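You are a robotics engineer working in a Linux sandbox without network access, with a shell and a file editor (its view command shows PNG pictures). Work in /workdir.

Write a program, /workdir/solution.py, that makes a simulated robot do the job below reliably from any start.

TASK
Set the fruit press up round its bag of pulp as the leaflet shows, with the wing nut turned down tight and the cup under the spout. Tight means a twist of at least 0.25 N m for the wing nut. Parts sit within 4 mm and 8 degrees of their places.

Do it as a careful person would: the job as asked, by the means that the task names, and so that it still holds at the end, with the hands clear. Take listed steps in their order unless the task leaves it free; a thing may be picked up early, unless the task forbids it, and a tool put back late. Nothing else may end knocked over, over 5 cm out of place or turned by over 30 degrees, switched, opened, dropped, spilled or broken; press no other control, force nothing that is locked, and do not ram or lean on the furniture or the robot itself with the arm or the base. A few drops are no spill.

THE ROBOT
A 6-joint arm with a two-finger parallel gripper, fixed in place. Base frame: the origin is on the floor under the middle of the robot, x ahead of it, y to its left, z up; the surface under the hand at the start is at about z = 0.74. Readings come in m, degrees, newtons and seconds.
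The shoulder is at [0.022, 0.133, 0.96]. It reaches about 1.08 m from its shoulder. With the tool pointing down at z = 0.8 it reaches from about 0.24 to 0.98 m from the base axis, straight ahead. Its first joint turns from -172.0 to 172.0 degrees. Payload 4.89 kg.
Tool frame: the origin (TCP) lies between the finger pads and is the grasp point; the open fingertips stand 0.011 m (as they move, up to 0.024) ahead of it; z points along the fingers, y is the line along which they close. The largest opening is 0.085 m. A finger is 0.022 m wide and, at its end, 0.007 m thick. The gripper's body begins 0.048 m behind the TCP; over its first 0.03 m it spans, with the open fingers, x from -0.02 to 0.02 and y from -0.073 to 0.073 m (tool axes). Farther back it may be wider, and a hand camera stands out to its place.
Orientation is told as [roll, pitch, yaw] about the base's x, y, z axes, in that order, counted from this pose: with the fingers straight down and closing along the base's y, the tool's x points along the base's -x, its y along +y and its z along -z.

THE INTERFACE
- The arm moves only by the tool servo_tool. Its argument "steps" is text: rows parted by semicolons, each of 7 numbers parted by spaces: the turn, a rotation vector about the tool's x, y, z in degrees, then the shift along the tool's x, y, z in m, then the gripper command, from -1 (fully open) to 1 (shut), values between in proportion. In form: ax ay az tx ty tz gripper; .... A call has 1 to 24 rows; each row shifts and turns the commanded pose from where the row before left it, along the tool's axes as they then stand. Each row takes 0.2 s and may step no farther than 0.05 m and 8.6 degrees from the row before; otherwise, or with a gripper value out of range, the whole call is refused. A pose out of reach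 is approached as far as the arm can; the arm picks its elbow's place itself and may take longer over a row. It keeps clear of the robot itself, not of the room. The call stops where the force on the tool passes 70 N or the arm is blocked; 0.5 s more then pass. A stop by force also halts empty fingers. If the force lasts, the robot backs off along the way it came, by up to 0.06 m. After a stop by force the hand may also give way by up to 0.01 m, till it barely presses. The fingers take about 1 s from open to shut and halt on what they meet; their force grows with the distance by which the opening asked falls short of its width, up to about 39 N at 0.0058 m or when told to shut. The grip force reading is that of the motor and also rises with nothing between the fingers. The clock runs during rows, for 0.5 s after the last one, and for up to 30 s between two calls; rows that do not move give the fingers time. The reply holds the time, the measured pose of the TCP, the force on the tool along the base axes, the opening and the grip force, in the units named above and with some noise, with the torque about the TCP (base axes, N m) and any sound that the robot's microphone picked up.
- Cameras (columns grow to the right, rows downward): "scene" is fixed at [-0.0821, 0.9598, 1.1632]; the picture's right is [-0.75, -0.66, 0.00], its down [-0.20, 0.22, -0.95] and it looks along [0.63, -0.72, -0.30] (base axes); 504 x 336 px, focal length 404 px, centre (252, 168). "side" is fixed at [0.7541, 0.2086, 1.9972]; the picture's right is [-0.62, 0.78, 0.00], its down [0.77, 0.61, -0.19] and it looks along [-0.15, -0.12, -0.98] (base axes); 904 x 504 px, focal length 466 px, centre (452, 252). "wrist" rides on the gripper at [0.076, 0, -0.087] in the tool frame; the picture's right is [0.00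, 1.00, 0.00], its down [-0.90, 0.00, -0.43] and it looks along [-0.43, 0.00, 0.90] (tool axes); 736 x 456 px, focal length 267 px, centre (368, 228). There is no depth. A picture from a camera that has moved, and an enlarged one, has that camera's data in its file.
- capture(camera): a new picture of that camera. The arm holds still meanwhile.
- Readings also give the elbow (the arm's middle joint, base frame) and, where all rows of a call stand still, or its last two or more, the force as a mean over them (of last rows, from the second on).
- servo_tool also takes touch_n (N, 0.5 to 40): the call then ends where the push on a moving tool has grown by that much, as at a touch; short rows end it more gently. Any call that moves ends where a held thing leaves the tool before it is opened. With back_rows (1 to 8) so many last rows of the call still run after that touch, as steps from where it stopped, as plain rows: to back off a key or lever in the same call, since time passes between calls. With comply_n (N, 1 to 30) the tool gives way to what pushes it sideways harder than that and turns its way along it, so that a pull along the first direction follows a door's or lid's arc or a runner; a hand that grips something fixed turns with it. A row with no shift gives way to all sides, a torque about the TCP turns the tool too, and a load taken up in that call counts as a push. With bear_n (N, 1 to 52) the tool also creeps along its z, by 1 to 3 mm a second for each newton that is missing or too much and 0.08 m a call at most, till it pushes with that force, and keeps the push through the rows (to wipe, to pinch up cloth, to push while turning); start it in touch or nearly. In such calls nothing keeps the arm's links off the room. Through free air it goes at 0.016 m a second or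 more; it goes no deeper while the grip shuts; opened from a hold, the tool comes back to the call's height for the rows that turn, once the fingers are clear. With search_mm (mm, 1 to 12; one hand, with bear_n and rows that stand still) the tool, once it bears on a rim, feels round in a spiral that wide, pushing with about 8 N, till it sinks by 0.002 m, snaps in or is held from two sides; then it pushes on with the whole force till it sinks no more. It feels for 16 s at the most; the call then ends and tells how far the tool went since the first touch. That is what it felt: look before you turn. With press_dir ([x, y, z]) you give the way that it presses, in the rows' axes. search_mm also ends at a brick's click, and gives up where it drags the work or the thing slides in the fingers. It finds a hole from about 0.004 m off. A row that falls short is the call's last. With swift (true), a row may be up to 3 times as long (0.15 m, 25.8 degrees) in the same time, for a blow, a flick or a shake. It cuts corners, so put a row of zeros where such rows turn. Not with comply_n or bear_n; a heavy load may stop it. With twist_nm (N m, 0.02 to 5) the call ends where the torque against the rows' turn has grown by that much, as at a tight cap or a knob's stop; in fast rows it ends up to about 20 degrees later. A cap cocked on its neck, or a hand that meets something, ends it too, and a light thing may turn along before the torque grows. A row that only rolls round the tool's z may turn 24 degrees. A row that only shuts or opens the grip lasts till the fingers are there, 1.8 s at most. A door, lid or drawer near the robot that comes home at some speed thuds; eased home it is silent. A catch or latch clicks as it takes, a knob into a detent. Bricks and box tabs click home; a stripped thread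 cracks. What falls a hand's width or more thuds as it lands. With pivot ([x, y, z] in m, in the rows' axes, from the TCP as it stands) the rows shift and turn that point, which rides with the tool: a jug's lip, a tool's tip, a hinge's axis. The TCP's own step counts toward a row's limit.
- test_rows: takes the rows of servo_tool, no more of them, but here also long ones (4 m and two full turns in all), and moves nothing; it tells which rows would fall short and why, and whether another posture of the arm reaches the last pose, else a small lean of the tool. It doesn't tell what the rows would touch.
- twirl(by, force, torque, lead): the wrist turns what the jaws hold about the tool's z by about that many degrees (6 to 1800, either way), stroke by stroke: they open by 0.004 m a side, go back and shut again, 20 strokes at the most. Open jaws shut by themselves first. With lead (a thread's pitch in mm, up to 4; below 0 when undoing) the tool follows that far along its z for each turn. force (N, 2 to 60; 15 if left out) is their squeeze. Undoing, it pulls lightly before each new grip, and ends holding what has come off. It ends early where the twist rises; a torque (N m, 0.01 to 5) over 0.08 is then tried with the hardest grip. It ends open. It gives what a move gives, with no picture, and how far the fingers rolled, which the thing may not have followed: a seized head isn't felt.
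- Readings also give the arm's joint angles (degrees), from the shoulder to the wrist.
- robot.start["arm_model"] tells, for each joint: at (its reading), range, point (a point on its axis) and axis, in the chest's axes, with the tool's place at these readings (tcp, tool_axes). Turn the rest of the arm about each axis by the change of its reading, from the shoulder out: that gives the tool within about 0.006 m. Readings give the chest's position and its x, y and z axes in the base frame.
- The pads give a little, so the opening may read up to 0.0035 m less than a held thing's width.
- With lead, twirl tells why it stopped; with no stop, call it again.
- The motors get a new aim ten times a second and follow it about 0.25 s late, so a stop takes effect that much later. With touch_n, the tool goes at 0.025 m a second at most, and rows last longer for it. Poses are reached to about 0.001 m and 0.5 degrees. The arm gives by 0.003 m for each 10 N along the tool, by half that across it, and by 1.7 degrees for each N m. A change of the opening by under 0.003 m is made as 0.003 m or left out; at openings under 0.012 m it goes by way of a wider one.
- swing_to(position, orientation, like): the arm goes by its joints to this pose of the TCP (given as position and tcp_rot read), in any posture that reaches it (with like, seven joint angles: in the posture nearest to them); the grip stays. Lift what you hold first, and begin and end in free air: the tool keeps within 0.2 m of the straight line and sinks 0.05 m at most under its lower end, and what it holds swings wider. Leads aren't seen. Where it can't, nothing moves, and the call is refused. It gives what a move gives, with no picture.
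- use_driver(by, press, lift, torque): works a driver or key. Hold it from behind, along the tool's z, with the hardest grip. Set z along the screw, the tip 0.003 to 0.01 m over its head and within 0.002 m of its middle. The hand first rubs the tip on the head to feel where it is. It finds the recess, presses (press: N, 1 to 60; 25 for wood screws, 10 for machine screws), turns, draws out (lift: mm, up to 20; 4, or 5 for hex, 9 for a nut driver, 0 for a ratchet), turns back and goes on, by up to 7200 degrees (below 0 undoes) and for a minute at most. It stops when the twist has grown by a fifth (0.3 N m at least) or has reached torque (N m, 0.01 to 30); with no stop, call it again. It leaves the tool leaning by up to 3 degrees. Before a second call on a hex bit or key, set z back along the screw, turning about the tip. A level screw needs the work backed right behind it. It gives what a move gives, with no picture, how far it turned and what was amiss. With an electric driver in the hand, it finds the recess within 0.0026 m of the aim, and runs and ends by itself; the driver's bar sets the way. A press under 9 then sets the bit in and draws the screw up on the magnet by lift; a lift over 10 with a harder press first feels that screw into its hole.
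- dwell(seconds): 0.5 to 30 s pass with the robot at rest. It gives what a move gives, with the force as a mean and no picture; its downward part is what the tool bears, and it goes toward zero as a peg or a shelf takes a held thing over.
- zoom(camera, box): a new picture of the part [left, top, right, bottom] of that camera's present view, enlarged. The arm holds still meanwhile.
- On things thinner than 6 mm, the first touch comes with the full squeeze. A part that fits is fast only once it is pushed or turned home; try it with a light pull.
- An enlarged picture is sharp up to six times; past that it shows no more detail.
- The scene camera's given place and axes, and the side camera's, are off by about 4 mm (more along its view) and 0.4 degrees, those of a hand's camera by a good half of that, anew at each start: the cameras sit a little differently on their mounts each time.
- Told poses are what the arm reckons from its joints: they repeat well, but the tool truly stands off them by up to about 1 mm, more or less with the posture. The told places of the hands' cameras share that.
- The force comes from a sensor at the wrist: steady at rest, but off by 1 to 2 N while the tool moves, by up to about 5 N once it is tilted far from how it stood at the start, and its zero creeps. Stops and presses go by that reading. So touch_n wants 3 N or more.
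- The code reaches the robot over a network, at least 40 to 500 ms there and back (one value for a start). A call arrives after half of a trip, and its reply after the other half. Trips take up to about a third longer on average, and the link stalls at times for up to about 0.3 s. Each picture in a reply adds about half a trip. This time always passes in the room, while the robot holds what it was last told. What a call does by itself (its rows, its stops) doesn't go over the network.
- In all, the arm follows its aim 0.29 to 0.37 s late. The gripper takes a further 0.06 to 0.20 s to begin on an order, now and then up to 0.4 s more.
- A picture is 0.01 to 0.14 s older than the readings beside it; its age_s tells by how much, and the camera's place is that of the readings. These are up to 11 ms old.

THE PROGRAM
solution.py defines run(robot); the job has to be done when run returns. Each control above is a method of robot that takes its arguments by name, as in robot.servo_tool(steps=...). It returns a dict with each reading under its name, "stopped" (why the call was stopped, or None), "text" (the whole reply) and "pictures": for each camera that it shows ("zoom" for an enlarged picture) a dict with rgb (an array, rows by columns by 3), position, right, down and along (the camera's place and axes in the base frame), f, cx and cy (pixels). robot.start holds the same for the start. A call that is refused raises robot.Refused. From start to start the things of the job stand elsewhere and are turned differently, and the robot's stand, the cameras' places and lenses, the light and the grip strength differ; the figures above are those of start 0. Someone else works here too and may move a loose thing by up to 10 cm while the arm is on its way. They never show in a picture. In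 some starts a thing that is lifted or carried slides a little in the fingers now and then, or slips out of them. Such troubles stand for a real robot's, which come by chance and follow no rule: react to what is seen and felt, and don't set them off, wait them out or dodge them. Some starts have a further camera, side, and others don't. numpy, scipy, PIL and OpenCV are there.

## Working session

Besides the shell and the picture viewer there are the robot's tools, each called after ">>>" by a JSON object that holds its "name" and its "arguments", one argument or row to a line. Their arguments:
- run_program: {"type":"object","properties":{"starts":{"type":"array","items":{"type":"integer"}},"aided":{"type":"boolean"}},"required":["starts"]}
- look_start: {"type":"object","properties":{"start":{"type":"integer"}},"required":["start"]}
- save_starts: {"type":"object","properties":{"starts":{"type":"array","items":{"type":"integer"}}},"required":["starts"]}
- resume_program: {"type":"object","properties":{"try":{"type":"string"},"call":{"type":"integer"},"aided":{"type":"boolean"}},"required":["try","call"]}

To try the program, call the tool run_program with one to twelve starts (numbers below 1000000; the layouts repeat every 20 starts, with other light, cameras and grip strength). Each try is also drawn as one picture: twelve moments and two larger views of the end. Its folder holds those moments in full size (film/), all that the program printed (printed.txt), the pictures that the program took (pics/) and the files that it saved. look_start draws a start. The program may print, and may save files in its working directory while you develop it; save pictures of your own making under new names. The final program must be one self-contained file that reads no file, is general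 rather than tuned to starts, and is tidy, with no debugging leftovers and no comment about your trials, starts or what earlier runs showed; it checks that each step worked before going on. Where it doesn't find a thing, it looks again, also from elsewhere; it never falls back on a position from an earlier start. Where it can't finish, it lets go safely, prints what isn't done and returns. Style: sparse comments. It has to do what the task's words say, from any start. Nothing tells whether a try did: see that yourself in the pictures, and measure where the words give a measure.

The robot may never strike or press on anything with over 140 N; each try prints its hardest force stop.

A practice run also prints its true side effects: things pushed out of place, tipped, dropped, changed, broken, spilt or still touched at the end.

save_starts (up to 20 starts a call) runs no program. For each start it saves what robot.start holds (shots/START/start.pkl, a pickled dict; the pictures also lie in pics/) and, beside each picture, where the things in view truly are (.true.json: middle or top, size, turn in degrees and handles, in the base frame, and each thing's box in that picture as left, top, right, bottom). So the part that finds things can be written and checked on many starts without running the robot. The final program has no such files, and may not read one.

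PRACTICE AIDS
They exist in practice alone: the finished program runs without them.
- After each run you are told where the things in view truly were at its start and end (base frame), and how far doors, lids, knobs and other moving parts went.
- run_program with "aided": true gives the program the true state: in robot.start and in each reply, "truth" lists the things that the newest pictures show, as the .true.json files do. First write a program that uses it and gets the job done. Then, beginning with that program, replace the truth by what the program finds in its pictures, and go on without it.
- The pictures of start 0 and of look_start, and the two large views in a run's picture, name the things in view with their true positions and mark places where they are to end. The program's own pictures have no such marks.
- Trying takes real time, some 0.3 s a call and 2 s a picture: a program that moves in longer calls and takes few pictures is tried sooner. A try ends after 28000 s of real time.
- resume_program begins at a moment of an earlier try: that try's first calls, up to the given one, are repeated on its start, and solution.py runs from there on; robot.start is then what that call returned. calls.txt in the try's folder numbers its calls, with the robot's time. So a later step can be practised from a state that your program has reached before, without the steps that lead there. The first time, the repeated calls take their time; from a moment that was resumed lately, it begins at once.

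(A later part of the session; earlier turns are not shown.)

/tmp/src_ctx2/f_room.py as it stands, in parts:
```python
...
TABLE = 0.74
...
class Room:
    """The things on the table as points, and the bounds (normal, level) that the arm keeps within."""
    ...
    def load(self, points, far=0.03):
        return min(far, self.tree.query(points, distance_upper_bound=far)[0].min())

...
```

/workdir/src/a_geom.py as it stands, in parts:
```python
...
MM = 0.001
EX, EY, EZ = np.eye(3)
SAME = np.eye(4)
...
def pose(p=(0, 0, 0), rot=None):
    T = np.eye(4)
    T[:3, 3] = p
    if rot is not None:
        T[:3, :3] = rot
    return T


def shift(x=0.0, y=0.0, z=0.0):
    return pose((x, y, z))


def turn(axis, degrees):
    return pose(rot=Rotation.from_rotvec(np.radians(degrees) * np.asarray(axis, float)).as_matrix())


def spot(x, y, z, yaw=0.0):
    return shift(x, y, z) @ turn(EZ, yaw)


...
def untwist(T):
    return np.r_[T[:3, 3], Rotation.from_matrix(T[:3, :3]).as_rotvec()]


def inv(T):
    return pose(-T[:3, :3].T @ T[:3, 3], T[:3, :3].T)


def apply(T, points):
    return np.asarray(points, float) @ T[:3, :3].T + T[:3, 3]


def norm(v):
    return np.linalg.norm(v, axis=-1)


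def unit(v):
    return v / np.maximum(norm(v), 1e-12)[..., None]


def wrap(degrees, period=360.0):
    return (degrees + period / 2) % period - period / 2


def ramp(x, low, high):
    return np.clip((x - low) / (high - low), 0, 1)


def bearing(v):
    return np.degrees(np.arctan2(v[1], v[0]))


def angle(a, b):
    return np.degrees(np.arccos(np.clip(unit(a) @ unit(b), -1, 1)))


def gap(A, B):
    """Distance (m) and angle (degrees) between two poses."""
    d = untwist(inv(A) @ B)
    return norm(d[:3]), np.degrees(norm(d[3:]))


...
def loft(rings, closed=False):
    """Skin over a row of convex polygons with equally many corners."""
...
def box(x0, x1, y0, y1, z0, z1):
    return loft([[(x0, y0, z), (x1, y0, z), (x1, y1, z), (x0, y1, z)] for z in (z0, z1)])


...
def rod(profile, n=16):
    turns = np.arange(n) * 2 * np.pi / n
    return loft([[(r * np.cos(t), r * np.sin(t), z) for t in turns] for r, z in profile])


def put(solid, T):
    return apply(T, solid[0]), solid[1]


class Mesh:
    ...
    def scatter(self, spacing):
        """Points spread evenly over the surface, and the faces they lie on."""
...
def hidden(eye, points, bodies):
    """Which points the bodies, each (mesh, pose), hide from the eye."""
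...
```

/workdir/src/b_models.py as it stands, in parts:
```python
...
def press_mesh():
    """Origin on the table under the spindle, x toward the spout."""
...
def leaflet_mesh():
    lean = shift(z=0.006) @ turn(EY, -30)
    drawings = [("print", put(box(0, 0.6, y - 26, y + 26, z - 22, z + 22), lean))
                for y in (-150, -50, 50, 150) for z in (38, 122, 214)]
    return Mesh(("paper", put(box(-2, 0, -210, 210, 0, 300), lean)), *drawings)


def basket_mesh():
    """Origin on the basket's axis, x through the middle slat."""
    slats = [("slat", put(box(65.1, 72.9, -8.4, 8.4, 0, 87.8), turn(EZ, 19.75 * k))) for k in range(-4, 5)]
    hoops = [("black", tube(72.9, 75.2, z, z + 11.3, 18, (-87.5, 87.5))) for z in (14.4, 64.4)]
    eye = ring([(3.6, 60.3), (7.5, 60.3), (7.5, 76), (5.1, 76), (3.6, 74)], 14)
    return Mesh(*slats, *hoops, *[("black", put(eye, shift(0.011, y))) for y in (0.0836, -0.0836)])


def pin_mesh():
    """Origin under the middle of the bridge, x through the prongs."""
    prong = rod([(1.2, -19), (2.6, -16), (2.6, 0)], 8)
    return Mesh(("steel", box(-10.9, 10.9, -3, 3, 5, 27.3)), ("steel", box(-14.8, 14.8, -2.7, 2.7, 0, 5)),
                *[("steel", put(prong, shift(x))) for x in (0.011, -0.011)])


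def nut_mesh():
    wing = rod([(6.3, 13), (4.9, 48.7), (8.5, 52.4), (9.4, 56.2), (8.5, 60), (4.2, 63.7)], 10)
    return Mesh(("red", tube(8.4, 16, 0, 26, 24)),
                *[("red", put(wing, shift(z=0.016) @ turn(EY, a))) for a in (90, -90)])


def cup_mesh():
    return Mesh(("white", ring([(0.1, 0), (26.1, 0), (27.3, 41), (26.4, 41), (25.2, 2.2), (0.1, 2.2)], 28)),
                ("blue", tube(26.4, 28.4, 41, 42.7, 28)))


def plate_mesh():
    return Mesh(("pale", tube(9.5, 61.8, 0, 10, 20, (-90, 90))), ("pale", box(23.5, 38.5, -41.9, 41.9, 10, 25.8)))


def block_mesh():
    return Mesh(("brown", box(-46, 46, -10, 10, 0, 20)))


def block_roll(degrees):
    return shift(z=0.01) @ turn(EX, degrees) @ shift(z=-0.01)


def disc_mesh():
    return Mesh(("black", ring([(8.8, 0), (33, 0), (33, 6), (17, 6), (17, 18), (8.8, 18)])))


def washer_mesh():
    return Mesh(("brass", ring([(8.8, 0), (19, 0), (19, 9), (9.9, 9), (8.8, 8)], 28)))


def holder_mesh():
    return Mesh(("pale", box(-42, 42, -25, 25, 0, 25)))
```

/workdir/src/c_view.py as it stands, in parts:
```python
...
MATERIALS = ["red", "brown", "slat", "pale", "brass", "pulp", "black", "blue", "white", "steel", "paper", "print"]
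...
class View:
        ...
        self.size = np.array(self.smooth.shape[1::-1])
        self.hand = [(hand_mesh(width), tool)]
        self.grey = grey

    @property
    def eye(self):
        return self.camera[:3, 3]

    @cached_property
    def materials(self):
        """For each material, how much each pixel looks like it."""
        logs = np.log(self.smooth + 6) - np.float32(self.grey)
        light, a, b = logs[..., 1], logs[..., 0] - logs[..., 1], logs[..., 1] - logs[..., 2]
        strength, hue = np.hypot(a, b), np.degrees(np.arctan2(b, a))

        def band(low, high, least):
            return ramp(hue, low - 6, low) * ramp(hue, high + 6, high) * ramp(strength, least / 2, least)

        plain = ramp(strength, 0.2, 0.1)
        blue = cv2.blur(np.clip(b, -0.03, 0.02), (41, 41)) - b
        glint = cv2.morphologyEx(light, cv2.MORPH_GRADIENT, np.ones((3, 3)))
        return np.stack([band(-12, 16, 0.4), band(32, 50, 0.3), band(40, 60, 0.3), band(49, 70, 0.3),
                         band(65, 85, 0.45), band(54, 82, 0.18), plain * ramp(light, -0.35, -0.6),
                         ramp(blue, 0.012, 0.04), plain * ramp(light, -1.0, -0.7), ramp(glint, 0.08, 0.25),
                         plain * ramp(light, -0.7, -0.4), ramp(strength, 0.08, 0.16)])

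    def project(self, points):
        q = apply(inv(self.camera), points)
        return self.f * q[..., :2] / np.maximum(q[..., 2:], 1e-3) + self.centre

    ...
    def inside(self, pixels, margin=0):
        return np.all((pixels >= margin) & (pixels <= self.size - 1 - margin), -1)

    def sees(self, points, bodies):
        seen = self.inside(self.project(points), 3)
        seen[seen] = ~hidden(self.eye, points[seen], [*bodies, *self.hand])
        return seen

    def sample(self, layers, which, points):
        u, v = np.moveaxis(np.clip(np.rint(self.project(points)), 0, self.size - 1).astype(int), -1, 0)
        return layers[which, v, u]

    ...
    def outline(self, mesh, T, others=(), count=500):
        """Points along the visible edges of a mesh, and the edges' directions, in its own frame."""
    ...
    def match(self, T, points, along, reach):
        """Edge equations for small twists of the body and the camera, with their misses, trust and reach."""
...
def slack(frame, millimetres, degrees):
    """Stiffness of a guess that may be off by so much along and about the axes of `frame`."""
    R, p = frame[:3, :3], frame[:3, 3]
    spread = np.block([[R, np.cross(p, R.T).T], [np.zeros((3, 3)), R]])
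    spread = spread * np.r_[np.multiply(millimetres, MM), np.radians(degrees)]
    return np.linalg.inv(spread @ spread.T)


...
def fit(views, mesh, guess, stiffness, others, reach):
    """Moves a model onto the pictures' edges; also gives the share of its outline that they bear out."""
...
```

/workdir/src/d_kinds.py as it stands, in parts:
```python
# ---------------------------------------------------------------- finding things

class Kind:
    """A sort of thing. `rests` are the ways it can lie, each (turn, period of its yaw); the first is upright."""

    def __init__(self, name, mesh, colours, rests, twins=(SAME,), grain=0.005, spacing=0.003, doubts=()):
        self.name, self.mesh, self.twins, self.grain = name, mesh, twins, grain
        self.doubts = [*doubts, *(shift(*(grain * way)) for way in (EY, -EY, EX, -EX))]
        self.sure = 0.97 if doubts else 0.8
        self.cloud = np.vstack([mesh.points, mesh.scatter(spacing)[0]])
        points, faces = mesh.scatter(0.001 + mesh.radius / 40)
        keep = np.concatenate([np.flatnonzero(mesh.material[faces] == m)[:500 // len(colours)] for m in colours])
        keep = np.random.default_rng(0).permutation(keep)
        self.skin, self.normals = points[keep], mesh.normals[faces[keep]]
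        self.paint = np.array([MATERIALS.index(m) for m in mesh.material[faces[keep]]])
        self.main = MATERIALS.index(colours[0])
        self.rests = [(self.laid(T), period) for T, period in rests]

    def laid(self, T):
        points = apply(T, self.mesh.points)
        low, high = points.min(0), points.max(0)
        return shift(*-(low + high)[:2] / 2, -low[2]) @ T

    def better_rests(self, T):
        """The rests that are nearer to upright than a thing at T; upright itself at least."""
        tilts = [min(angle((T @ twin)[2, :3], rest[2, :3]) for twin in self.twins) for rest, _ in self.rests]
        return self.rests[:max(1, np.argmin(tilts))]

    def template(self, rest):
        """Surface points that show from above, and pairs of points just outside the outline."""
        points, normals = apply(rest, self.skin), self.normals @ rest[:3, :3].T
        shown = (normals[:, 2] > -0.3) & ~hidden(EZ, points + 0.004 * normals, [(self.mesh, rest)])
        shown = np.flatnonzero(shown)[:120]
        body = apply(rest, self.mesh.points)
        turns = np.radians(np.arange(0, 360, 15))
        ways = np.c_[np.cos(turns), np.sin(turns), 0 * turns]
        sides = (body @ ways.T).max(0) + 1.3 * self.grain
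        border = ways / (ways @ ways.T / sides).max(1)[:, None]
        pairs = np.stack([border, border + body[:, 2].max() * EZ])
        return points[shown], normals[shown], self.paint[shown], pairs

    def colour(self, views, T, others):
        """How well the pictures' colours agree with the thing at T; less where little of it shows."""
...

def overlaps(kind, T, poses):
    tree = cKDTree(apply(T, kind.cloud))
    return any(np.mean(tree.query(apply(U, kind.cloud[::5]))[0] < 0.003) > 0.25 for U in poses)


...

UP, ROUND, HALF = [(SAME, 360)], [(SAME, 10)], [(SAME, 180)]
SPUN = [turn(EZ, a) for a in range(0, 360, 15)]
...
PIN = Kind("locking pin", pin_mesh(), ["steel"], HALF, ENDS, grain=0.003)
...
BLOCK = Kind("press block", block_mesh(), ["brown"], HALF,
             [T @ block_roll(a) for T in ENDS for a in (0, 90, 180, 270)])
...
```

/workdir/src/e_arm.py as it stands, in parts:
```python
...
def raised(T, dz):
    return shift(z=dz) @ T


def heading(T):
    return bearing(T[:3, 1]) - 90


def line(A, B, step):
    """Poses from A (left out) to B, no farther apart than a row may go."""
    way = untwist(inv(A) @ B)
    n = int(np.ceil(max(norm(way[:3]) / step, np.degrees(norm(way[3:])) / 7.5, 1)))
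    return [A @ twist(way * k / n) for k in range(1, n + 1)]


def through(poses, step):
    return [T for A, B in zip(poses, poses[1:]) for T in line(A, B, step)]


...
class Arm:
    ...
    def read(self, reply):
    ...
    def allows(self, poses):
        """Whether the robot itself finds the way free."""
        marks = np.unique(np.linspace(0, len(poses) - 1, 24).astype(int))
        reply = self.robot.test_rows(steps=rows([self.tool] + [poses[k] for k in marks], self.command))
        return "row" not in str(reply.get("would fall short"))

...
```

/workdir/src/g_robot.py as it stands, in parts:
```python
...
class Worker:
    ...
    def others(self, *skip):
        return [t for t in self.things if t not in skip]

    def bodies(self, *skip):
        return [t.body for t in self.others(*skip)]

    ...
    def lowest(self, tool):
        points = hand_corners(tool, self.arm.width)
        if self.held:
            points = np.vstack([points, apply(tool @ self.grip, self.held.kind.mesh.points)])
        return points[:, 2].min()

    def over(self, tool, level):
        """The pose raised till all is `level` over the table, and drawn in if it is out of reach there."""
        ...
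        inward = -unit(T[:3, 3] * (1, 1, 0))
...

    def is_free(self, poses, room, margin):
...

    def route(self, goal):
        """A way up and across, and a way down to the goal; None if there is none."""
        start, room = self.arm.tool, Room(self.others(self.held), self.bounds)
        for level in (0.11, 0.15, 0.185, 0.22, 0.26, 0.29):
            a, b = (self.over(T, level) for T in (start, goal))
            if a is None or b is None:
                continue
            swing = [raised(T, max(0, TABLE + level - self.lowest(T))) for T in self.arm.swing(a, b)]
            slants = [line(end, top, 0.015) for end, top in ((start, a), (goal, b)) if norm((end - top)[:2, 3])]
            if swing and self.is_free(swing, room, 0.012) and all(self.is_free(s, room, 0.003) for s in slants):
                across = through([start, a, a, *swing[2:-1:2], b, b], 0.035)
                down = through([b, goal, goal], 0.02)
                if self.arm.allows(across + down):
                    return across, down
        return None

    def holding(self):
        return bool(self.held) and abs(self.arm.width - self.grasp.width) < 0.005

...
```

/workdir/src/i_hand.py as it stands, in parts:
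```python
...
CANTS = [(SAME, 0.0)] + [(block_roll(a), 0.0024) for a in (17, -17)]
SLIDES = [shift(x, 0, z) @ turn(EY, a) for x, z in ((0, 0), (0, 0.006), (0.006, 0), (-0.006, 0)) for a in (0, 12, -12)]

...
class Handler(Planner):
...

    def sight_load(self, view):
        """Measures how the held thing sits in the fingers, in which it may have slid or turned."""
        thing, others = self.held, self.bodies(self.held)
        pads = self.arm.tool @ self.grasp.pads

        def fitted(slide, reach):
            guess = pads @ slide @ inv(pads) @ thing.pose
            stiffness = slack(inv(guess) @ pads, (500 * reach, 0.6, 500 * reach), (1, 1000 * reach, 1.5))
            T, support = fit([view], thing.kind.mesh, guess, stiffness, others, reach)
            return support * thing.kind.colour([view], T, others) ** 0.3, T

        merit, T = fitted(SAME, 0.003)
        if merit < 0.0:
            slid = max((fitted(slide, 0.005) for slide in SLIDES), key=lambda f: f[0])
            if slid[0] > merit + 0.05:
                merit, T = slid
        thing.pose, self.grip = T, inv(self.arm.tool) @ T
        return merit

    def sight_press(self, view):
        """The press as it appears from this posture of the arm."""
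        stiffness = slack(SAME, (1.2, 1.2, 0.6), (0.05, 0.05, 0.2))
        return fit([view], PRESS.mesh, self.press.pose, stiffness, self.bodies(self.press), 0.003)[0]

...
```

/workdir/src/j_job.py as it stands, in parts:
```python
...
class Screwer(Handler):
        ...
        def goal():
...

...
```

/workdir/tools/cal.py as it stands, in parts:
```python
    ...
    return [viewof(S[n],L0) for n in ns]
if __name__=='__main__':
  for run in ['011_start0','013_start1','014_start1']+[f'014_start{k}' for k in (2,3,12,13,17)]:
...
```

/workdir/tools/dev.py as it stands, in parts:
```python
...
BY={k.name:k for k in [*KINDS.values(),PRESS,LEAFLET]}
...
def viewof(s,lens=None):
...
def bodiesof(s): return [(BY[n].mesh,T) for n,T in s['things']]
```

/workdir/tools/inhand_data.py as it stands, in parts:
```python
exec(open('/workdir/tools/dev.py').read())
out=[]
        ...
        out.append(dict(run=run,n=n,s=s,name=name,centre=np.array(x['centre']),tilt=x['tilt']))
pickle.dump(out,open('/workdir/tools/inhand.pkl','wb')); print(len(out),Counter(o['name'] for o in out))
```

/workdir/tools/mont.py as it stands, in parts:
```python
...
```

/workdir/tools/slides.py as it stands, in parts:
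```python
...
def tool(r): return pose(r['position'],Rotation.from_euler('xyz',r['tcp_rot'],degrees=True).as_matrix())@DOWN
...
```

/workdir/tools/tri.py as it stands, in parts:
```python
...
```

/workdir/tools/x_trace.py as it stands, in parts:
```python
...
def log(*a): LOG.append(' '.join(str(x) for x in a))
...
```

View /workdir/v/m.png

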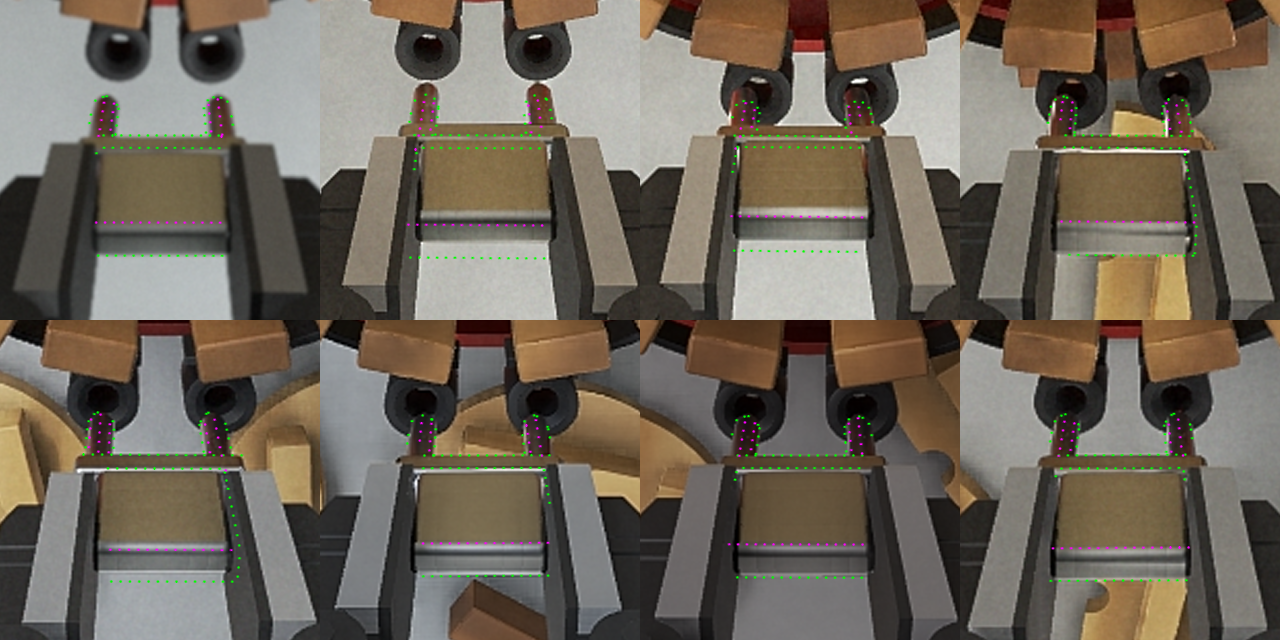

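```bash
cd /workdir; cat >> src/d_kinds.py <<'E'
E
python3 - <<'E'
s=open('/workdir/src/d_kinds.py').read()
s=s.replace('''def overlaps(kind''','''def track(view, kind, T, pads, others):
    """Where a held thing is, which may have slid down or turned between the pads, as (merit, pose)."""
    sag = unit(-pads[2, :3] * (1, 0, 1))
    frame = pads @ turn(EY, np.degrees(np.arctan2(sag[0], sag[2])))
    best = (0.0, T)
    for doubt, turned, down, aside in SLIDES:
        if best[0] < 0.9 - doubt:
            guess = frame @ shift(aside, 0, down) @ turn(EY, turned) @ inv(frame) @ T
            stiffness = slack(inv(guess) @ frame, (1.2, 0.6, 2), (1, 4, 1.5))
            U, support = fit([view], kind.mesh, guess, stiffness, others, 0.003)
            paint = 1 if kind is PIN else kind.colour([view], U, others) ** 0.3
            best = max(best, (support * paint - doubt, U), key=lambda b: b[0])
    return best


def overlaps(kind''',1)
s=s.replace('''UP, ROUND, HALF =''','''SLIDES = sorted((0.002 * abs(a) + 0.003 * abs(z) + 0.01 * abs(x), a, z * MM, x * MM)
                for a in (0, 7, -7, 14, -14, 22, -22) for z, x in ((0, 0), (3.5, 0), (7, 0), (10, 0), (-3, 0), (3, 3), (3, -3)))
UP, ROUND, HALF =''',1)
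open('/workdir/src/d_kinds.py','w').write(s)
s=open('/workdir/src/i_hand.py').read()
a=s.index('SLIDES = ['); b=s.index('\n',a); s=s[:a]+s[b+1:]
a=s.index('    def sight_load('); b=s.index('    def sight_press(')
s=s[:a]+'''    def sight_load(self, view):
        thing, pads = self.held, self.arm.tool @ self.grasp.pads
        merit, thing.pose = track(view, thing.kind, thing.pose, pads, self.bodies(thing))
        self.grip = inv(self.arm.tool) @ thing.pose
        return merit

'''+s[b:]
open('/workdir/src/i_hand.py','w').write(s)
E
cat > tools/inhand.py <<'E'
exec(open('/workdir/tools/dev.py').read())
from multiprocessing import Pool
D=pickle.load(open('/workdir/tools/inhand.pkl','rb'))
def one(i):
    o=D[i]; s=o['s']; v=viewof(s); B=bodiesof(s); m,T=B.pop(s['held']); k=BY[o['name']]; pads=s['tool']@shift(z=.016); rng=np.random.default_rng(i); t0=time.time()
    m0,R=track(v,k,T,pads,B); t=time.time()-t0; e0=(apply(R,m.middle)-o['centre'])*1000
    sag=unit(-pads[2,:3]*(1,0,1)); F=pads@turn(EY,np.degrees(np.arctan2(sag[0],sag[2])))
    a=(rng.normal(0,.001),rng.uniform(.002,.009),rng.normal(0,6)); G=F@inv(shift(a[0],0,a[1])@turn(EY,a[2]))@inv(F)@R
    m1,U=track(v,k,G,pads,B); e1=(apply(U,m.middle)-apply(R,m.middle))*1000
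    return o['name'],o['run'][2:].replace('_start','s'),o['n'],m0,e0,angle(R[:3,2],EZ) if k is not BLOCK else o['tilt'],o['tilt'],m1,e1,gap(U,R)[1],t
if __name__=='__main__':
    idx=[i for i,o in enumerate(D) if (len(sys.argv)<3 or sys.argv[2] in o['name']) and not(o['run']=='015_start10' and 126<o['n']<270)][::int(sys.argv[1])]
    with Pool(2) as p: R=p.map(one,idx)
    for name in dict.fromkeys(r[0] for r in R):
        Q=[r for r in R if r[0]==name]; e0=np.array([r[4] for r in Q]); e1=np.array([r[8] for r in Q]); q=lambda x:np.round(np.percentile(x,[50,90,100]),1).tolist()
        print(name,len(Q),'merit',np.round(np.percentile([r[3] for r in Q],[0,10,50]),2).tolist(),'true xy',q(norm(e0[:,:2])),'z',q(abs(e0[:,2]-np.median(e0[:,2]))),'tilt',q([abs(r[5]-r[6]) for r in Q]),'| slid xy',q(norm(e1[:,:2])),'z',q(abs(e1[:,2])),'deg',q([r[9] for r in Q]),'t',q([r[10] for r in Q]))
        for r in sorted(Q,key=lambda r:-max(norm(r[8]),norm(r[4]-np.median(e0,0))))[:2]: print('    ',r[1],r[2],f'{r[3]:.2f}',np.round(r[4],1),f'{r[5]:.0f}/{r[6]}',f'{r[7]:.2f}',np.round(r[8],1),f'{r[9]:.0f}')
E
export OMP_NUM_THREADS=1; time python3 tools/inhand.py 1
```

```text
cup 45 merit [0.93, 0.95, 0.97] true xy [0.8, 1.3, 1.9] z [0.3, 0.6, 1.0] tilt [0.2, 0.5, 0.8] | slid xy [0.1, 0.3, 0.5] z [0.1, 0.3, 0.5] deg [0.1, 0.2, 0.5] t [0.0, 0.0, 0.1]
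     4s13 49 0.96 [-1.4 -1.3 -0.3] 0/0 0.94 [ 0.1 -0.1 -0.1] 0
     4s13 45 0.97 [-1.4 -0.7  0.4] 0/0 0.92 [ 0.1 -0.1 -0.2] 0
basket half 58 merit [0.66, 0.8, 0.94] true xy [0.9, 1.7, 2.9] z [0.3, 0.7, 1.5] tilt [0.5, 1.5, 2.5] | slid xy [0.1, 0.4, 0.6] z [0.3, 1.2, 1.6] deg [0.3, 0.7, 1.3] t [0.0, 1.3, 1.5]
     4s2 83 0.75 [-2.5  1.4  0.6] 1/2 0.75 [ 0.2 -0.3 -1.3] 1
     5s17 68 0.96 [ 2.2 -0.9  0.2] 1/3 0.93 [ 0.2 -0.1  0.5] 0
locking pin 62 merit [0.81, 0.85, 0.92] true xy [1.4, 3.6, 7.0] z [1.4, 2.6, 5.6] tilt [0.8, 7.1, 15.7] | slid xy [0.8, 1.9, 3.3] z [1.4, 3.0, 6.2] deg [0.6, 7.7, 17.1] t [0.1, 0.5, 1.0]
     4s3 125 0.86 [ 0.2 -7.  -6. ] 16/1 0.85 [0.2 3.2 2.2] 10
     5s16 120 0.85 [-0.  -5.6 -6. ] 15/0 0.87 [-0.3 -0.4 -0.8] 3
half moon plate 49 merit [0.92, 0.93, 0.96] true xy [0.9, 1.4, 1.8] z [0.3, 0.7, 1.2] tilt [0.4, 0.9, 1.3] | slid xy [0.3, 0.9, 1.1] z [0.3, 0.8, 1.2] deg [0.8, 2.2, 4.1] t [0.1, 0.1, 0.1]
     4s2 164 0.96 [-1.3  0.6 -1.4] 0/0 0.96 [0.  0.  0.3] 0
     5s17 152 0.97 [ 1.2 -0.8 -0.8] 0/0 0.96 [-0.1 -0.1  0.6] 0
press block 96 merit [0.89, 0.92, 0.96] true xy [0.8, 1.4, 2.7] z [0.4, 0.9, 2.5] tilt [0.0, 0.0, 0.0] | slid xy [0.1, 1.2, 2.4] z [0.3, 1.4, 3.2] deg [1.0, 3.4, 7.6] t [0.0, 0.1, 0.1]
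     5s1 206 0.96 [ 0.4  0.1 -0.8] 0/0 0.90 [0.1 0.  3.2] 8
     5s14 211 0.97 [ 0.4 -0.1 -0.8] 0/0 0.93 [-2.   0.1  2. ] 3
pressure disc 24 merit [0.8, 0.82, 0.87] true xy [0.7, 1.3, 1.5] z [0.3, 0.7, 1.0] tilt [0.2, 0.5, 3.0] | slid xy [0.1, 0.2, 0.3] z [0.2, 0.4, 0.5] deg [0.1, 0.3, 1.3] t [0.4, 1.8, 1.8]
     4s17 263 0.91 [-1.3  0.9  0.1] 0/1 0.91 [-0.1 -0.   0.2] 0
     5s17 273 0.93 [1.1 0.  0.1] 0/0 0.91 [-0.1  0.   0.1] 0
thrust washer 25 merit [0.83, 0.84, 0.89] true xy [0.9, 1.6, 2.3] z [0.4, 0.6, 0.9] tilt [0.5, 1.3, 1.8] | slid xy [0.2, 0.5, 0.9] z [0.3, 0.8, 1.3] deg [0.4, 1.0, 1.5] t [0.1, 1.1, 1.4]
     5s19 294 0.83 [ 2.2 -0.6 -1. ] 2/0 0.82 [-0.2  0.   0.3] 0
     4s13 308 0.88 [-1.  -0.9 -1.1] 0/1 0.87 [-0.2  0.2  0.4] 0
wing nut 24 merit [0.86, 0.88, 0.92] true xy [0.7, 1.1, 1.5] z [0.2, 0.7, 1.0] tilt [0.3, 0.5, 0.6] | slid xy [0.1, 0.2, 0.4] z [0.2, 0.4, 0.5] deg [0.1, 0.2, 0.4] t [0.1, 0.7, 1.0]
     4s2 301 0.92 [-0.4  1.1 -0.2] 0/0 0.94 [-0.2 -0.   0.3] 0
     4s17 302 0.90 [-1.5  0.   0.1] 2/2 0.90 [-0.1  0.   0.2] 0
real	1m38.550s
user	2m57.314s
sys	0m3.417s
```

```bash
cd /workdir; cat > tools/m_pin.py <<'E'
exec(open('/workdir/tools/dev.py').read())
D=[o for o in pickle.load(open('/workdir/tools/inhand.pkl','rb')) if o['name']=='locking pin' and o['run'][:3]=='015' and o['run'] not in('015_start10','015_start8')][::2]
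print([t for t in pickle.load(open('/workdir/runs/015_start1/rec.pkl','rb'))['start']['truth'] if 'pin' in t['name']][0])
C=[]
for o in D:
    s=o['s']; v=viewof(s); B=bodiesof(s); m,T=B.pop(s['held']); C.append((v,T,B,s['tool']@shift(z=.016),o['centre']))
def mesh(p):
    top,th,bev,bl,bw,bh,pl,pr,tap,tr,hw=p
    ring_=lambda z,e:[(-hw+e,-th+e,z),(hw-e,-th+e,z),(hw-e,th-e,z),(-hw+e,th-e,z)]
    prong=rod([(tr,-pl),(pr,-pl+tap),(pr,0)],8)
    return Mesh(("steel",loft([ring_(bh,0),ring_(top-bev,0),ring_(top,bev)])),("steel",box(-bl,bl,-bw,bw,0,bh)),*[("steel",put(prong,shift(x))) for x in (.011,-.011)])
def cost(p,show=False):
    m=mesh(p); out=[]; dr=[]
    for v,T,B,pads,c in C:
        U,sup=fit([v],m,T,slack(inv(T)@pads,(.3,.6,.3),(.3,.3,1)),B,.002)
        pts,al,rim=v.outline(m,U,B,250); J,miss,tr,sp=v.match(U,pts[rim],al[rim],.0015); out.append(np.mean(np.where(tr>.2,np.minimum(abs(miss),.0007),.0007)))
        if show:
            W,_=fit([v],m,U,slack(inv(T)@pads,(1.2,.6,2),(1,4,1.5)),B,.002); F=inv(pads)@W@inv(T)@pads; dr.append([F[0,3]*1000,F[2,3]*1000,np.degrees(untwist(F)[4])])
    if show: print('drift x,z,rot mean',np.round(np.mean(dr,0),2),'sd',np.round(np.std(dr,0),2))
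    return np.mean(out)*1000
p=np.array([27.3,3,.3,14.8,2.7,5,19,2.6,3,1.2,10.9]); c=cost(p,1); print(len(C),c)
for st in (.6,.4,.2):
    for i in range(len(p)):
        for sg in (1,-1):
            while True:
                q=p.copy(); q[i]+=sg*st
                if q[i]<=0.05: break
                d=cost(q)
                if d<c-.002: p,c=q,d
                else: break
    print(np.round(p,1),round(c,3))
cost(p,1)
E
OMP_NUM_THREADS=1 python3 tools/m_pin.py
```

```text
{'name': 'locking pin', 'centre': [0.457, -0.206, 0.769], 'size': [0.006, 0.03, 0.047], 'yaw': -95.0, 'tilt': 0, 'foot_top_z': [0.746, 0.793]}
drift x,z,rot mean [-0.17  0.51 -1.02] sd [0.36 0.33 0.71]
14 0.2863661760578329
[26.7  3.   0.3 14.8  2.1  5.  18.4  2.   1.8  1.2 11.5] 0.182
[26.7  3.   0.3 14.8  2.5  5.  18.8  2.4  2.6  1.2 11.5] 0.145
[26.7  3.   0.3 14.8  2.5  5.  18.8  2.2  2.6  1.2 11.7] 0.139
drift x,z,rot mean [-0.1  -0.14  0.09] sd [0.39 0.31 0.55]
```

```bash
cd /workdir; python3 - <<'E'
def sub(f,a,b,n=1):
    s=open(f).read(); assert a in s,(f,a); open(f,'w').write(s.replace(a,b) if n==0 else s.replace(a,b,n))
sub('src/b_models.py','rod([(1.2, -19), (2.6, -16), (2.6, 0)], 8)','rod([(1.2, -18.8), (2.3, -16.2), (2.3, 0)], 8)')
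sub('src/b_models.py','box(-10.9, 10.9, -3, 3, 5, 27.3)), ("steel", box(-14.8, 14.8, -2.7, 2.7, 0, 5))','box(-11.2, 11.2, -3, 3, 5, 26.7)), ("steel", box(-14.8, 14.8, -2.5, 2.5, 0, 5))')
s=open('src/d_kinds.py').read()
a=s.index('    best = (0.0, T)\n    for doubt'); b=s.index('def overlaps')
s=s[:a]+'''    play = 0.3 if kind is PIN else 1
    best = (0.0, T)
    for turned, down, aside in SLIDES:
        doubt = (0.002 * abs(turned) + 10 * abs(aside)) / play + 3 * abs(down)
        if best[0] < 0.92 - doubt:
            guess = frame @ shift(aside, 0, down) @ turn(EY, turned) @ inv(frame) @ T
            stiffness = slack(inv(guess) @ frame, (1.2 * play, 0.6, 2), (1, 4 * play, 1.5))
            U, support = fit([view], kind.mesh, guess, stiffness, others, 0.003)
            paint = 1 if kind is PIN else kind.colour([view], U, others) ** 0.3
            best = max(best, (support * paint - doubt, U), key=lambda b: b[0])
    return best


'''+s[b:]
a=s.index('SLIDES = sorted'); b=s.index('UP, ROUND')
s=s[:a]+'''SLIDES = [(a, z * MM, x * MM) for a in (0, 7, -7, 14, -14, 22, -22)
          for z, x in ((0, 0), (3, 0), (6, 0), (9, 0), (-3, 0), (3, 3), (3, -3))]
'''+s[b:]
open('src/d_kinds.py','w').write(s)
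sub('tools/inhand.py',"a=(rng.normal(0,.001),rng.uniform(.002,.009),rng.normal(0,6))","q=.3 if k is PIN else 1; a=(rng.normal(0,.001*q),rng.uniform(.002,.009),rng.normal(0,6*q))")
sub('tools/inhand.py',"and not(o['run']","and (o['name']!='locking pin' or o['run'][:3]!='014') and not(o['run']")
E
export OMP_NUM_THREADS=1; python3 tools/inhand.py 1 pin; python3 tools/inhand.py 2 block
```

```text
locking pin 37 merit [0.84, 0.86, 0.96] true xy [0.7, 1.9, 3.6] z [0.6, 1.9, 10.8] tilt [0.3, 1.0, 8.9] | slid xy [0.2, 0.9, 3.5] z [0.4, 1.2, 3.7] deg [0.3, 2.8, 11.5] t [0.0, 0.3, 0.4]
     5s10 339 0.90 [ -0.5   3.6 -11.5] 9/0 0.95 [0.1 0.9 0.7] 3
     5s16 103 0.96 [ 0.  -0.8 -1.4] 1/1 0.75 [-0.4 -3.5 -3.1] 11
press block 48 merit [0.9, 0.92, 0.96] true xy [0.7, 1.3, 2.4] z [0.4, 0.9, 6.4] tilt [0.0, 0.0, 0.0] | slid xy [0.1, 1.5, 2.4] z [0.3, 1.4, 3.4] deg [1.0, 3.2, 6.2] t [0.0, 0.1, 0.2]
     4s17 219 0.90 [-0.1 -0.7 -7.3] 0/0 0.89 [0.1 0.3 3.4] 6
     5s14 211 0.97 [ 0.4 -0.1 -0.8] 0/0 0.93 [-2.   0.1  2. ] 3
```

```bash
cd /workdir; cp -r src /tmp/src_ctx4; python3 - <<'E'
def sub(f,a,b,n=1):
    s=open(f).read(); assert a in s,(f,a); open(f,'w').write(s.replace(a,b) if n==0 else s.replace(a,b,n))
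def between(f,a,b,new):
    s=open(f).read(); i=s.index(a); j=s.index(b,i) if b else len(s); open(f,'w').write(s[:i]+new+s[j:])
# ---- view
f='src/c_view.py'
sub(f,'''    def project(self, points):''','''    @cached_property
    def ridges(self):
        """For six directions, how strongly an edge runs that way at each pixel."""
        gx, gy = (cv2.Sobel(np.log(self.smooth + 20), cv2.CV_32F, *order) / 8 for order in ((1, 0), (0, 1)))
        double = ((gy - 1j * gx) ** 2).sum(2)
        strength = ramp(np.sqrt(np.abs(double)), 0.02, 0.07)
        return np.float32([strength * np.maximum(np.cos(np.angle(double) - k * np.pi / 3), 0) ** 2 for k in range(6)])

    def project(self, points):''')
# ---- kinds
open('src/d_kinds.py','w').write('''

# ---------------------------------------------------------------- finding things

class Kind:
    """A sort of thing. `rests` are the ways it can lie, each (turn, period of its yaw), upright first;
    from `tips` it falls upright when let go; `twins` are the turns that leave it looking the same."""

    def __init__(self, name, mesh, colours, rests, twins=(SAME,), tips=(), grain=0.005, spacing=0.003, doubts=()):
        self.name, self.mesh, self.twins, self.grain = name, mesh, twins, grain
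        self.doubts = [*doubts, *(shift(*(grain * way)) for way in (EY, -EY, EX, -EX))]
        self.sure = 0.97 if doubts else 0.8
        self.cloud = np.vstack([mesh.points, mesh.scatter(spacing)[0]])
        points, faces = mesh.scatter(0.001 + mesh.radius / 40)
        keep = np.concatenate([np.flatnonzero(mesh.material[faces] == m)[:500 // len(colours)] for m in colours])
        keep = np.random.default_rng(0).permutation(keep)
        self.skin, self.normals = points[keep], mesh.normals[faces[keep]]
        self.paint = np.array([MATERIALS.index(m) for m in mesh.material[faces[keep]]])
        self.main = MATERIALS.index(colours[0])
        self.rests = [(self.laid(T), period) for T, period in rests]
        self.tips = [self.laid(T) for T in tips]

    def laid(self, T):
        points = apply(T, self.mesh.points)
        low, high = points.min(0), points.max(0)
        return shift(*-(low + high)[:2] / 2, -low[2]) @ T

    def nearest_rest(self, T):
        """The rest that is most like the pose T, as (tilt between them, its number, twin of T)."""
        options = [(angle((T @ twin)[2, :3], rest[2, :3]), k, T @ twin)
                   for k, (rest, _) in enumerate(self.rests) for twin in self.twins]
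        return min(options, key=lambda o: o[0])

    def lays(self, below=None):
        """Ways to put the thing down, the best first; of its rests only those before that number."""
        return [self.rests[0][0], *self.tips, *(T for T, _ in self.rests[1:below])]

    def template(self, rest):
        """Surface points that show from above, and pairs of points just outside the outline."""
        points, normals = apply(rest, self.skin), self.normals @ rest[:3, :3].T
        shown = (normals[:, 2] > -0.3) & ~hidden(EZ, points + 0.004 * normals, [(self.mesh, rest)])
        shown = np.flatnonzero(shown)[:120]
        body = apply(rest, self.mesh.points)
        turns = np.radians(np.arange(0, 360, 15))
        ways = np.c_[np.cos(turns), np.sin(turns), 0 * turns]
        sides = (body @ ways.T).max(0) + 1.3 * self.grain
        border = ways / (ways @ ways.T / sides).max(1)[:, None]
        pairs = np.stack([border, border + body[:, 2].max() * EZ])
        return points[shown], normals[shown], self.paint[shown], pairs

    def colour(self, views, T, others):
        """How well the pictures' colours agree with the thing at T; less where little of it shows."""
        points = apply(T, self.skin)
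        agreed, total, shown = 0.0, 1e-6, 0.0
        for view in views:
            facing = np.maximum(((self.normals @ T[:3, :3].T) * unit(view.eye - points)).sum(1), 0)
            weights = facing * view.sees(points, [(self.mesh, T), *others])
            agreed += weights @ view.sample(view.materials, self.paint, points)
            total += weights.sum()
            shown = max(shown, weights.sum() / (facing.sum() + 1e-6))
        share = agreed / total
        return float((ramp(share, -0.3, 0.3) if self is PIN else share) * min(1, shown / 0.3))

    def weigh(self, views, guess, others, reach, sway=0):
        T, edges = fit(views, self.mesh, guess, lying(self, guess, sway=sway), others, reach)
        return edges * self.colour(views, T, others), T

    def judge(self, views, guess, others, reach=0.007, sway=0):
        """The best fit near a guess as (merit, pose); with `sway` its tilt and height are free too."""
        middle = pose(self.mesh.middle)
        tilts = [middle @ turn(axis, a) @ inv(middle) for axis in (EX, EY, EZ) for a in (sway, -sway) if sway]
        best = (0.0, guess)
        for nudge in [SAME, *tilts, *self.doubts]:
            best = max(best, self.weigh(views, best[1] @ nudge, others, reach, sway), key=merit_of)
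            if not 0.2 < best[0] < self.sure + 0.01 * sway:
                break
        return best


def merit_of(found):
    return found[0]


def lying(kind, T, millimetres=15, degrees=15, sway=0):
    """Stiffness for a thing that lies on something."""
    level = inv(T) @ pose(apply(T, kind.mesh.middle))
    return slack(level, (millimetres, millimetres, 0.01 + sway / 2), (0.01 + sway, 0.01 + sway, degrees))


def grid(frame, xs, ys, step):
    x, y = np.meshgrid(np.arange(xs[0], xs[1] + step / 2, step), np.arange(ys[0], ys[1] + step / 2, step))
    return apply(frame, np.c_[x.ravel(), y.ravel(), 0 * x.ravel()])


def peaks(scores, yaws, places, kind, rest, count):
    """The best of the scores by yaw and place, as (score, pose)."""
    found = []
    while len(found) < count and scores.size and scores.max() > 0.2:
        i, k = np.unravel_index(scores.argmax(), scores.shape)
        found.append((scores[i, k], spot(*places[k], yaws[i]) @ rest[0]))
        scores[np.ix_(np.abs(wrap(yaws - yaws[i], rest[1])) < 25, norm(places - places[k]) < 4 * kind.grain)] = 0
    return found


def search(view, kind, places, others, count):
    """Poses among `places` where an upright thing best fits the picture's colours, as (score, pose)."""
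    T, period = kind.rests[0]
    points, normals, paint, pairs = kind.template(T)
    scale, covered = view.scale(places.mean(0)), view.covered(others)
    layers = np.zeros_like(view.materials)
    for m in set(paint):
        layers[m] = cv2.GaussianBlur(view.materials[m] * ~covered, (0, 0), 0.25 * kind.grain * scale + 0.3)
    inner = np.where(covered, np.float32(0.3), layers)
    away = cv2.distanceTransform((layers[kind.main] < 0.3).astype(np.uint8), cv2.DIST_L2, 3) / scale
    middles = places + points[:, 2].mean() * EZ
    near = view.sample(away[None], 0, middles) < norm(points[:, :2]).min() + 2 * kind.grain + 0.2 * points[:, 2].max()
    places = places[near & view.inside(view.project(middles))]
    yaws = np.arange(0, period, 10.0)
    scores = np.zeros((len(yaws), len(places)))
    for score, yaw in zip(scores, yaws):
        R = turn(EZ, yaw)
        rough = view.sample(inner, paint[:20], places[:, None] + apply(R, points[:20])).mean(1)
        best = np.argsort(-rough)[:500]
        at = places[best, None]
        weights = np.maximum(unit(view.eye - at[:, 0]) @ apply(R, normals).T, 0)
        score[best] = (weights * view.sample(inner, paint, at + apply(R, points))).sum(1)
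        score[best] /= np.maximum(weights.sum(1), 0.15 * len(points))
        score[best] -= 0.7 * view.sample(layers, kind.main, at[:, None] + apply(R, pairs)).min(1).mean(1)
    return peaks(scores, yaws, places, kind, kind.rests[0], count)


def detect(views, kind, places, others, count):
    """Up to `count` upright things of a kind that aren't among the others, as (merit, pose), the best first."""
    guesses = sorted((g for view in views for g in search(view, kind, places, others, count + 2)), key=merit_of, reverse=True)

    def apart(T, found):
        return all(norm(apply(T, kind.mesh.middle) - apply(U, kind.mesh.middle)) > 0.015 for _, U in found)

    judged, found = [], []
    for _, guess in guesses[:4 * count + 4]:
        sure = [j for j in judged if j[0] > 0.7]
        if len(sure) < count and apart(guess, sure):
            judged.append(kind.judge(views, guess, others, 1.4 * kind.grain + 0.001))
    for merit, T in sorted(judged, key=merit_of, reverse=True):
        rivals = [(kind.mesh, U) for _, U in found]
        if apart(T, found) and len(found) < count and not overlaps(kind, T, [U for _, U in found]):
            found.append((merit if not rivals else kind.judge(views, T, others + rivals, 0.002)[0], T))
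    return found


def overlaps(kind, T, poses):
    tree = cKDTree(apply(T, kind.cloud))
    return any(np.mean(tree.query(apply(U, kind.cloud[::5]))[0] < 0.003) > 0.25 for U in poses)


def clues(view, kind, others, scale):
    """The colours and edges of a picture, blurred to a kind's grain, with those of known things faded."""
    known = np.zeros(view.size[::-1], np.uint8)
    for body in others:
        u, v = np.rint(view.project(apply(body[1], view.outline(*body, count=3000)[0]))).astype(int).T
        known[v, u] = 1
    fresh = (cv2.dilate(known, np.ones((7, 7))) == 0) & ~view.covered([])
    fade = np.where(view.covered(others), np.float32(0.6), np.float32(1))
    blur, spread = 0.25 * kind.grain * scale + 0.3, np.ones([int(0.7 * kind.grain * scale) // 2 * 2 + 1] * 2)
    layers = [*(view.materials * fade), *(cv2.dilate(r * fresh * np.sqrt(fade), spread) for r in view.ridges)]
    return np.stack([cv2.GaussianBlur(layer, (0, 0), blur) for layer in layers])


def rummage(view, kind, places, others):
    """Poses among `places` where a thing lying any way up best fits colours and edges, as (score, pose)."""
    places = places[view.inside(view.project(places))]
    if not len(places):
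        return []
    centre = places[norm(view.project(places) - view.size * (0.5, 0.4)).argmin()]
    layers, found = clues(view, kind, others, view.scale(centre)), []
    for rest in kind.rests:
        skin, normals, paint, _ = kind.template(rest[0])
        skin, paint = skin[normals[:, 2] > 0.2][:40], paint[normals[:, 2] > 0.2][:40]
        yaws = np.arange(0, rest[1], 10.0)
        scores = np.zeros((len(yaws), len(places)))
        for score, yaw in zip(scores, yaws):
            T = spot(*centre, yaw) @ rest[0]
            edge, along, _ = view.outline(kind.mesh, T, count=100)
            if len(edge) < 12:
                continue
            pick = np.random.default_rng(0).permutation(len(edge))[:80]
            edge, ahead = apply(T, edge[pick]), apply(T, edge[pick] + MM * along[pick])
            ways = len(MATERIALS) + np.rint(bearing((view.project(ahead) - view.project(edge)).T) / 30).astype(int) % 6
            best = np.arange(len(places))
            for n, keep in ((8, 3000), (25, 300), (80, 0)):
                at = places[best, None]
                colours = view.sample(layers, paint[:n // 2], at + apply(turn(EZ, yaw), skin[:n // 2])).mean(1)
                fits = view.sample(layers, ways[:n], at + edge[:n] - centre).mean(1) * (0.3 + 0.7 * colours) ** 0.5
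                score[best], best = fits * (keep == 0), best[np.argsort(-fits)[:keep]]
        found += peaks(scores, yaws, places, kind, rest, 3)
    return found


def track(view, kind, T, pads, others):
    """Where a held thing is, which may have slid down or turned between the pads, as (merit, pose)."""
    sag = unit(-pads[2, :3] * (1, 0, 1))
    frame = pads @ turn(EY, np.degrees(np.arctan2(sag[0], sag[2])))
    play = 0.3 if kind is PIN else 1
    best = (0.0, T)
    for turned, down, aside in SLIDES:
        doubt = (0.002 * abs(turned) + 10 * abs(aside)) / play + 3 * abs(down) + 0.02 * (best[0] > 0)
        if best[0] < 0.92 - doubt:
            guess = frame @ shift(aside, 0, down) @ turn(EY, turned) @ inv(frame) @ T
            stiffness = slack(inv(guess) @ frame, (1.2 * play, 0.6, 2), (1, 4 * play, 1.5))
            U, support = fit([view], kind.mesh, guess, stiffness, others, 0.003)
            paint = 1 if kind is PIN else kind.colour([view], U, others) ** 0.3
            best = max(best, (support * paint - doubt, U), key=merit_of)
    return best


def pitched(*degrees, period=360):
    return [(turn(EY, a), period) for a in degrees]


SLIDES = [(a, z * MM, x * MM) for a in (0, 7, -7, 14, -14, 22, -22)
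          for z, x in ((0, 0), (2, 0), (4.5, 0), (7, 0), (10, 0), (-3, 0), (3, 3), (3, -3))]
UP, ROUND, HALF = [(SAME, 360)], [(SAME, 10)], [(SAME, 180)]
SPUN = [turn(EZ, a) for a in range(0, 360, 15)]
ENDS = [SAME, turn(EZ, 180)]
TIPS = (25, 45, 55, 62, 68)

PRESS = Kind("press", press_mesh(), ["red", "pulp", "brown"], UP, grain=0.012, spacing=0.004)
LEAFLET = Kind("leaflet", leaflet_mesh(), ["print", "paper"], UP, grain=0.012, spacing=0.012)
HOLDER = Kind("pin holder", holder_mesh(), ["pale"], HALF, ENDS)
CUP = Kind("cup", cup_mesh(), ["blue"], ROUND + pitched(87) + pitched(180, period=10), SPUN, grain=0.002)
BASKET = Kind("basket half", basket_mesh(), ["slat"], pitched(0, 90, -90, 180),
              doubts=[turn(EZ, a) for a in (20, -20, 10, -10)])
PIN = Kind("locking pin", pin_mesh(), ["steel"], HALF + [(turn(EX, 90), 360)], ENDS, grain=0.003, spacing=0.0015)
PLATE = Kind("half moon plate", plate_mesh(), ["pale"], pitched(0, -90, 180, 146, -146),
             tips=[turn(EX, side * a) for a in (*TIPS, 74) for side in (1, -1)])
BLOCK = Kind("press block", block_mesh(), ["brown"], HALF + pitched(90, period=90),
             [T @ block_roll(a) for T in ENDS for a in (0, 90, 180, 270)])
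DISC = Kind("pressure disc", disc_mesh(), ["black"], pitched(0, 180, period=10) + pitched(143), SPUN,
            tips=[turn(EY, a) for a in TIPS])
WASHER = Kind("thrust washer", washer_mesh(), ["brass"], ROUND + pitched(90, period=180),
              [*SPUN, *(T @ shift(z=0.009) @ turn(EX, 180) for T in SPUN)], grain=0.003)
NUT = Kind("wing nut", nut_mesh(), ["red"], HALF + [(turn(EX, 90), 360)] + pitched(180, period=180), ENDS,
           tips=[turn(EX, 15), turn(EX, 30), *(turn(EY, a) for a in TIPS)], grain=0.004)
ROUND_KINDS = (CUP, DISC, WASHER)
''')
# ---- routes
f='src/g_robot.py'
between(f,'    def route(self, goal):','    def holding(self):','''    def skim(self, swing, room, start, goal):
        """Lowers a swing so that the held thing is carried no higher than what lies in its way asks for."""
        heights = []
        for k, T in enumerate(swing):
            low, high = T[2, 3] - self.lowest(T) + TABLE + 0.025, T[2, 3]
            low = max(low, start[2, 3] * (k == 0), goal[2, 3] * (k == len(swing) - 1))
            while high - low > 0.008:
                middle = (low + high) / 2
                low, high = (low, middle) if self.is_free([raised(T, middle - T[2, 3])], room, 0.016) else (middle, high)
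            heights.append(high)
        apart = np.abs(np.subtract.outer(range(len(swing)), range(len(swing))))
        heights = (heights - 0.025 * np.maximum(apart - 2, 0)).max(1)
        return [raised(T, min(0, z - T[2, 3])) for T, z in zip(swing, heights)]

    def route(self, goal):
        """A way up and across, and a way down to the goal; None if there is none."""
        start, room = self.arm.tool, Room(self.others(self.held), self.bounds)
        for level in (0.11, 0.15, 0.185, 0.22, 0.26, 0.29):
            a, b = (self.over(T, level) for T in (start, goal))
            plain = [] if a is None or b is None else self.arm.swing(a, b)
            for swing in [levelled(plain), plain] if plain and self.held else [plain]:
                swing = [raised(T, max(0, TABLE + level - self.lowest(T))) for T in swing]
                if not swing or not self.is_free(swing, room, 0.012):
                    continue
                swing = self.skim([a, *swing[1:-1], b], room, start, goal) if self.held else [a, *swing[1:-1], b]
                ends = ((start, swing[0]), (goal, swing[-1]))
                if all(self.is_free(line(end, top, 0.015), room, 0.003) for end, top in ends if norm((end - top)[:2, 3])):
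                    across = through([start, swing[0], *swing[:-1:2], swing[-1], swing[-1]], 0.035)
                    down = through([swing[-1], goal, goal], 0.02)
                    if self.arm.allows(across + down):
                        return across, down
        return None

''')
f='src/e_arm.py'
sub(f,'''def heading(T):''','''def backed(tool, distance):
    """The tool drawn back as steeply as its pads can slide off what is between them."""
    return tool @ pose(distance * unit(tool[2, :3] * (1, 0, 1)))


def levelled(poses):
    """The poses with their tilt changing evenly from the first to the last."""
    ups = np.linspace(poses[0][2, :3], poses[-1][2, :3], len(poses))
    return [T @ turn(unit(np.cross(up, T[2, :3])), angle(up, T[2, :3])) for T, up in zip(poses, ups)]


def heading(T):''')
E
sed -n 1,200p src/f_room.py | grep -n "def " ; grep -n "SPUN" src/*.py | grep -v d_kinds
```

```text
7:    def __init__(self, kind, T):
12:    def body(self):
16:    def middle(self):
21:def hand_shape(width):
27:def hand_gap(points, width, far=0.03):
41:def hand_corners(tool, width):
48:    def __init__(self, things, bounds):
55:    def inward(self, points):
58:    def hand(self, tool, width, far=0.03):
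63:    def load(self, points, far=0.03):
66:    def links(self, links):
src/i_hand.py:96:            yaws = [SAME] if thing.kind.twins is SPUN and rest[2, 2] > 0.99 else SPUN[::2]
src/i_hand.py:260:        spun = thing.kind.twins is SPUN or thing.kind is NUT
```

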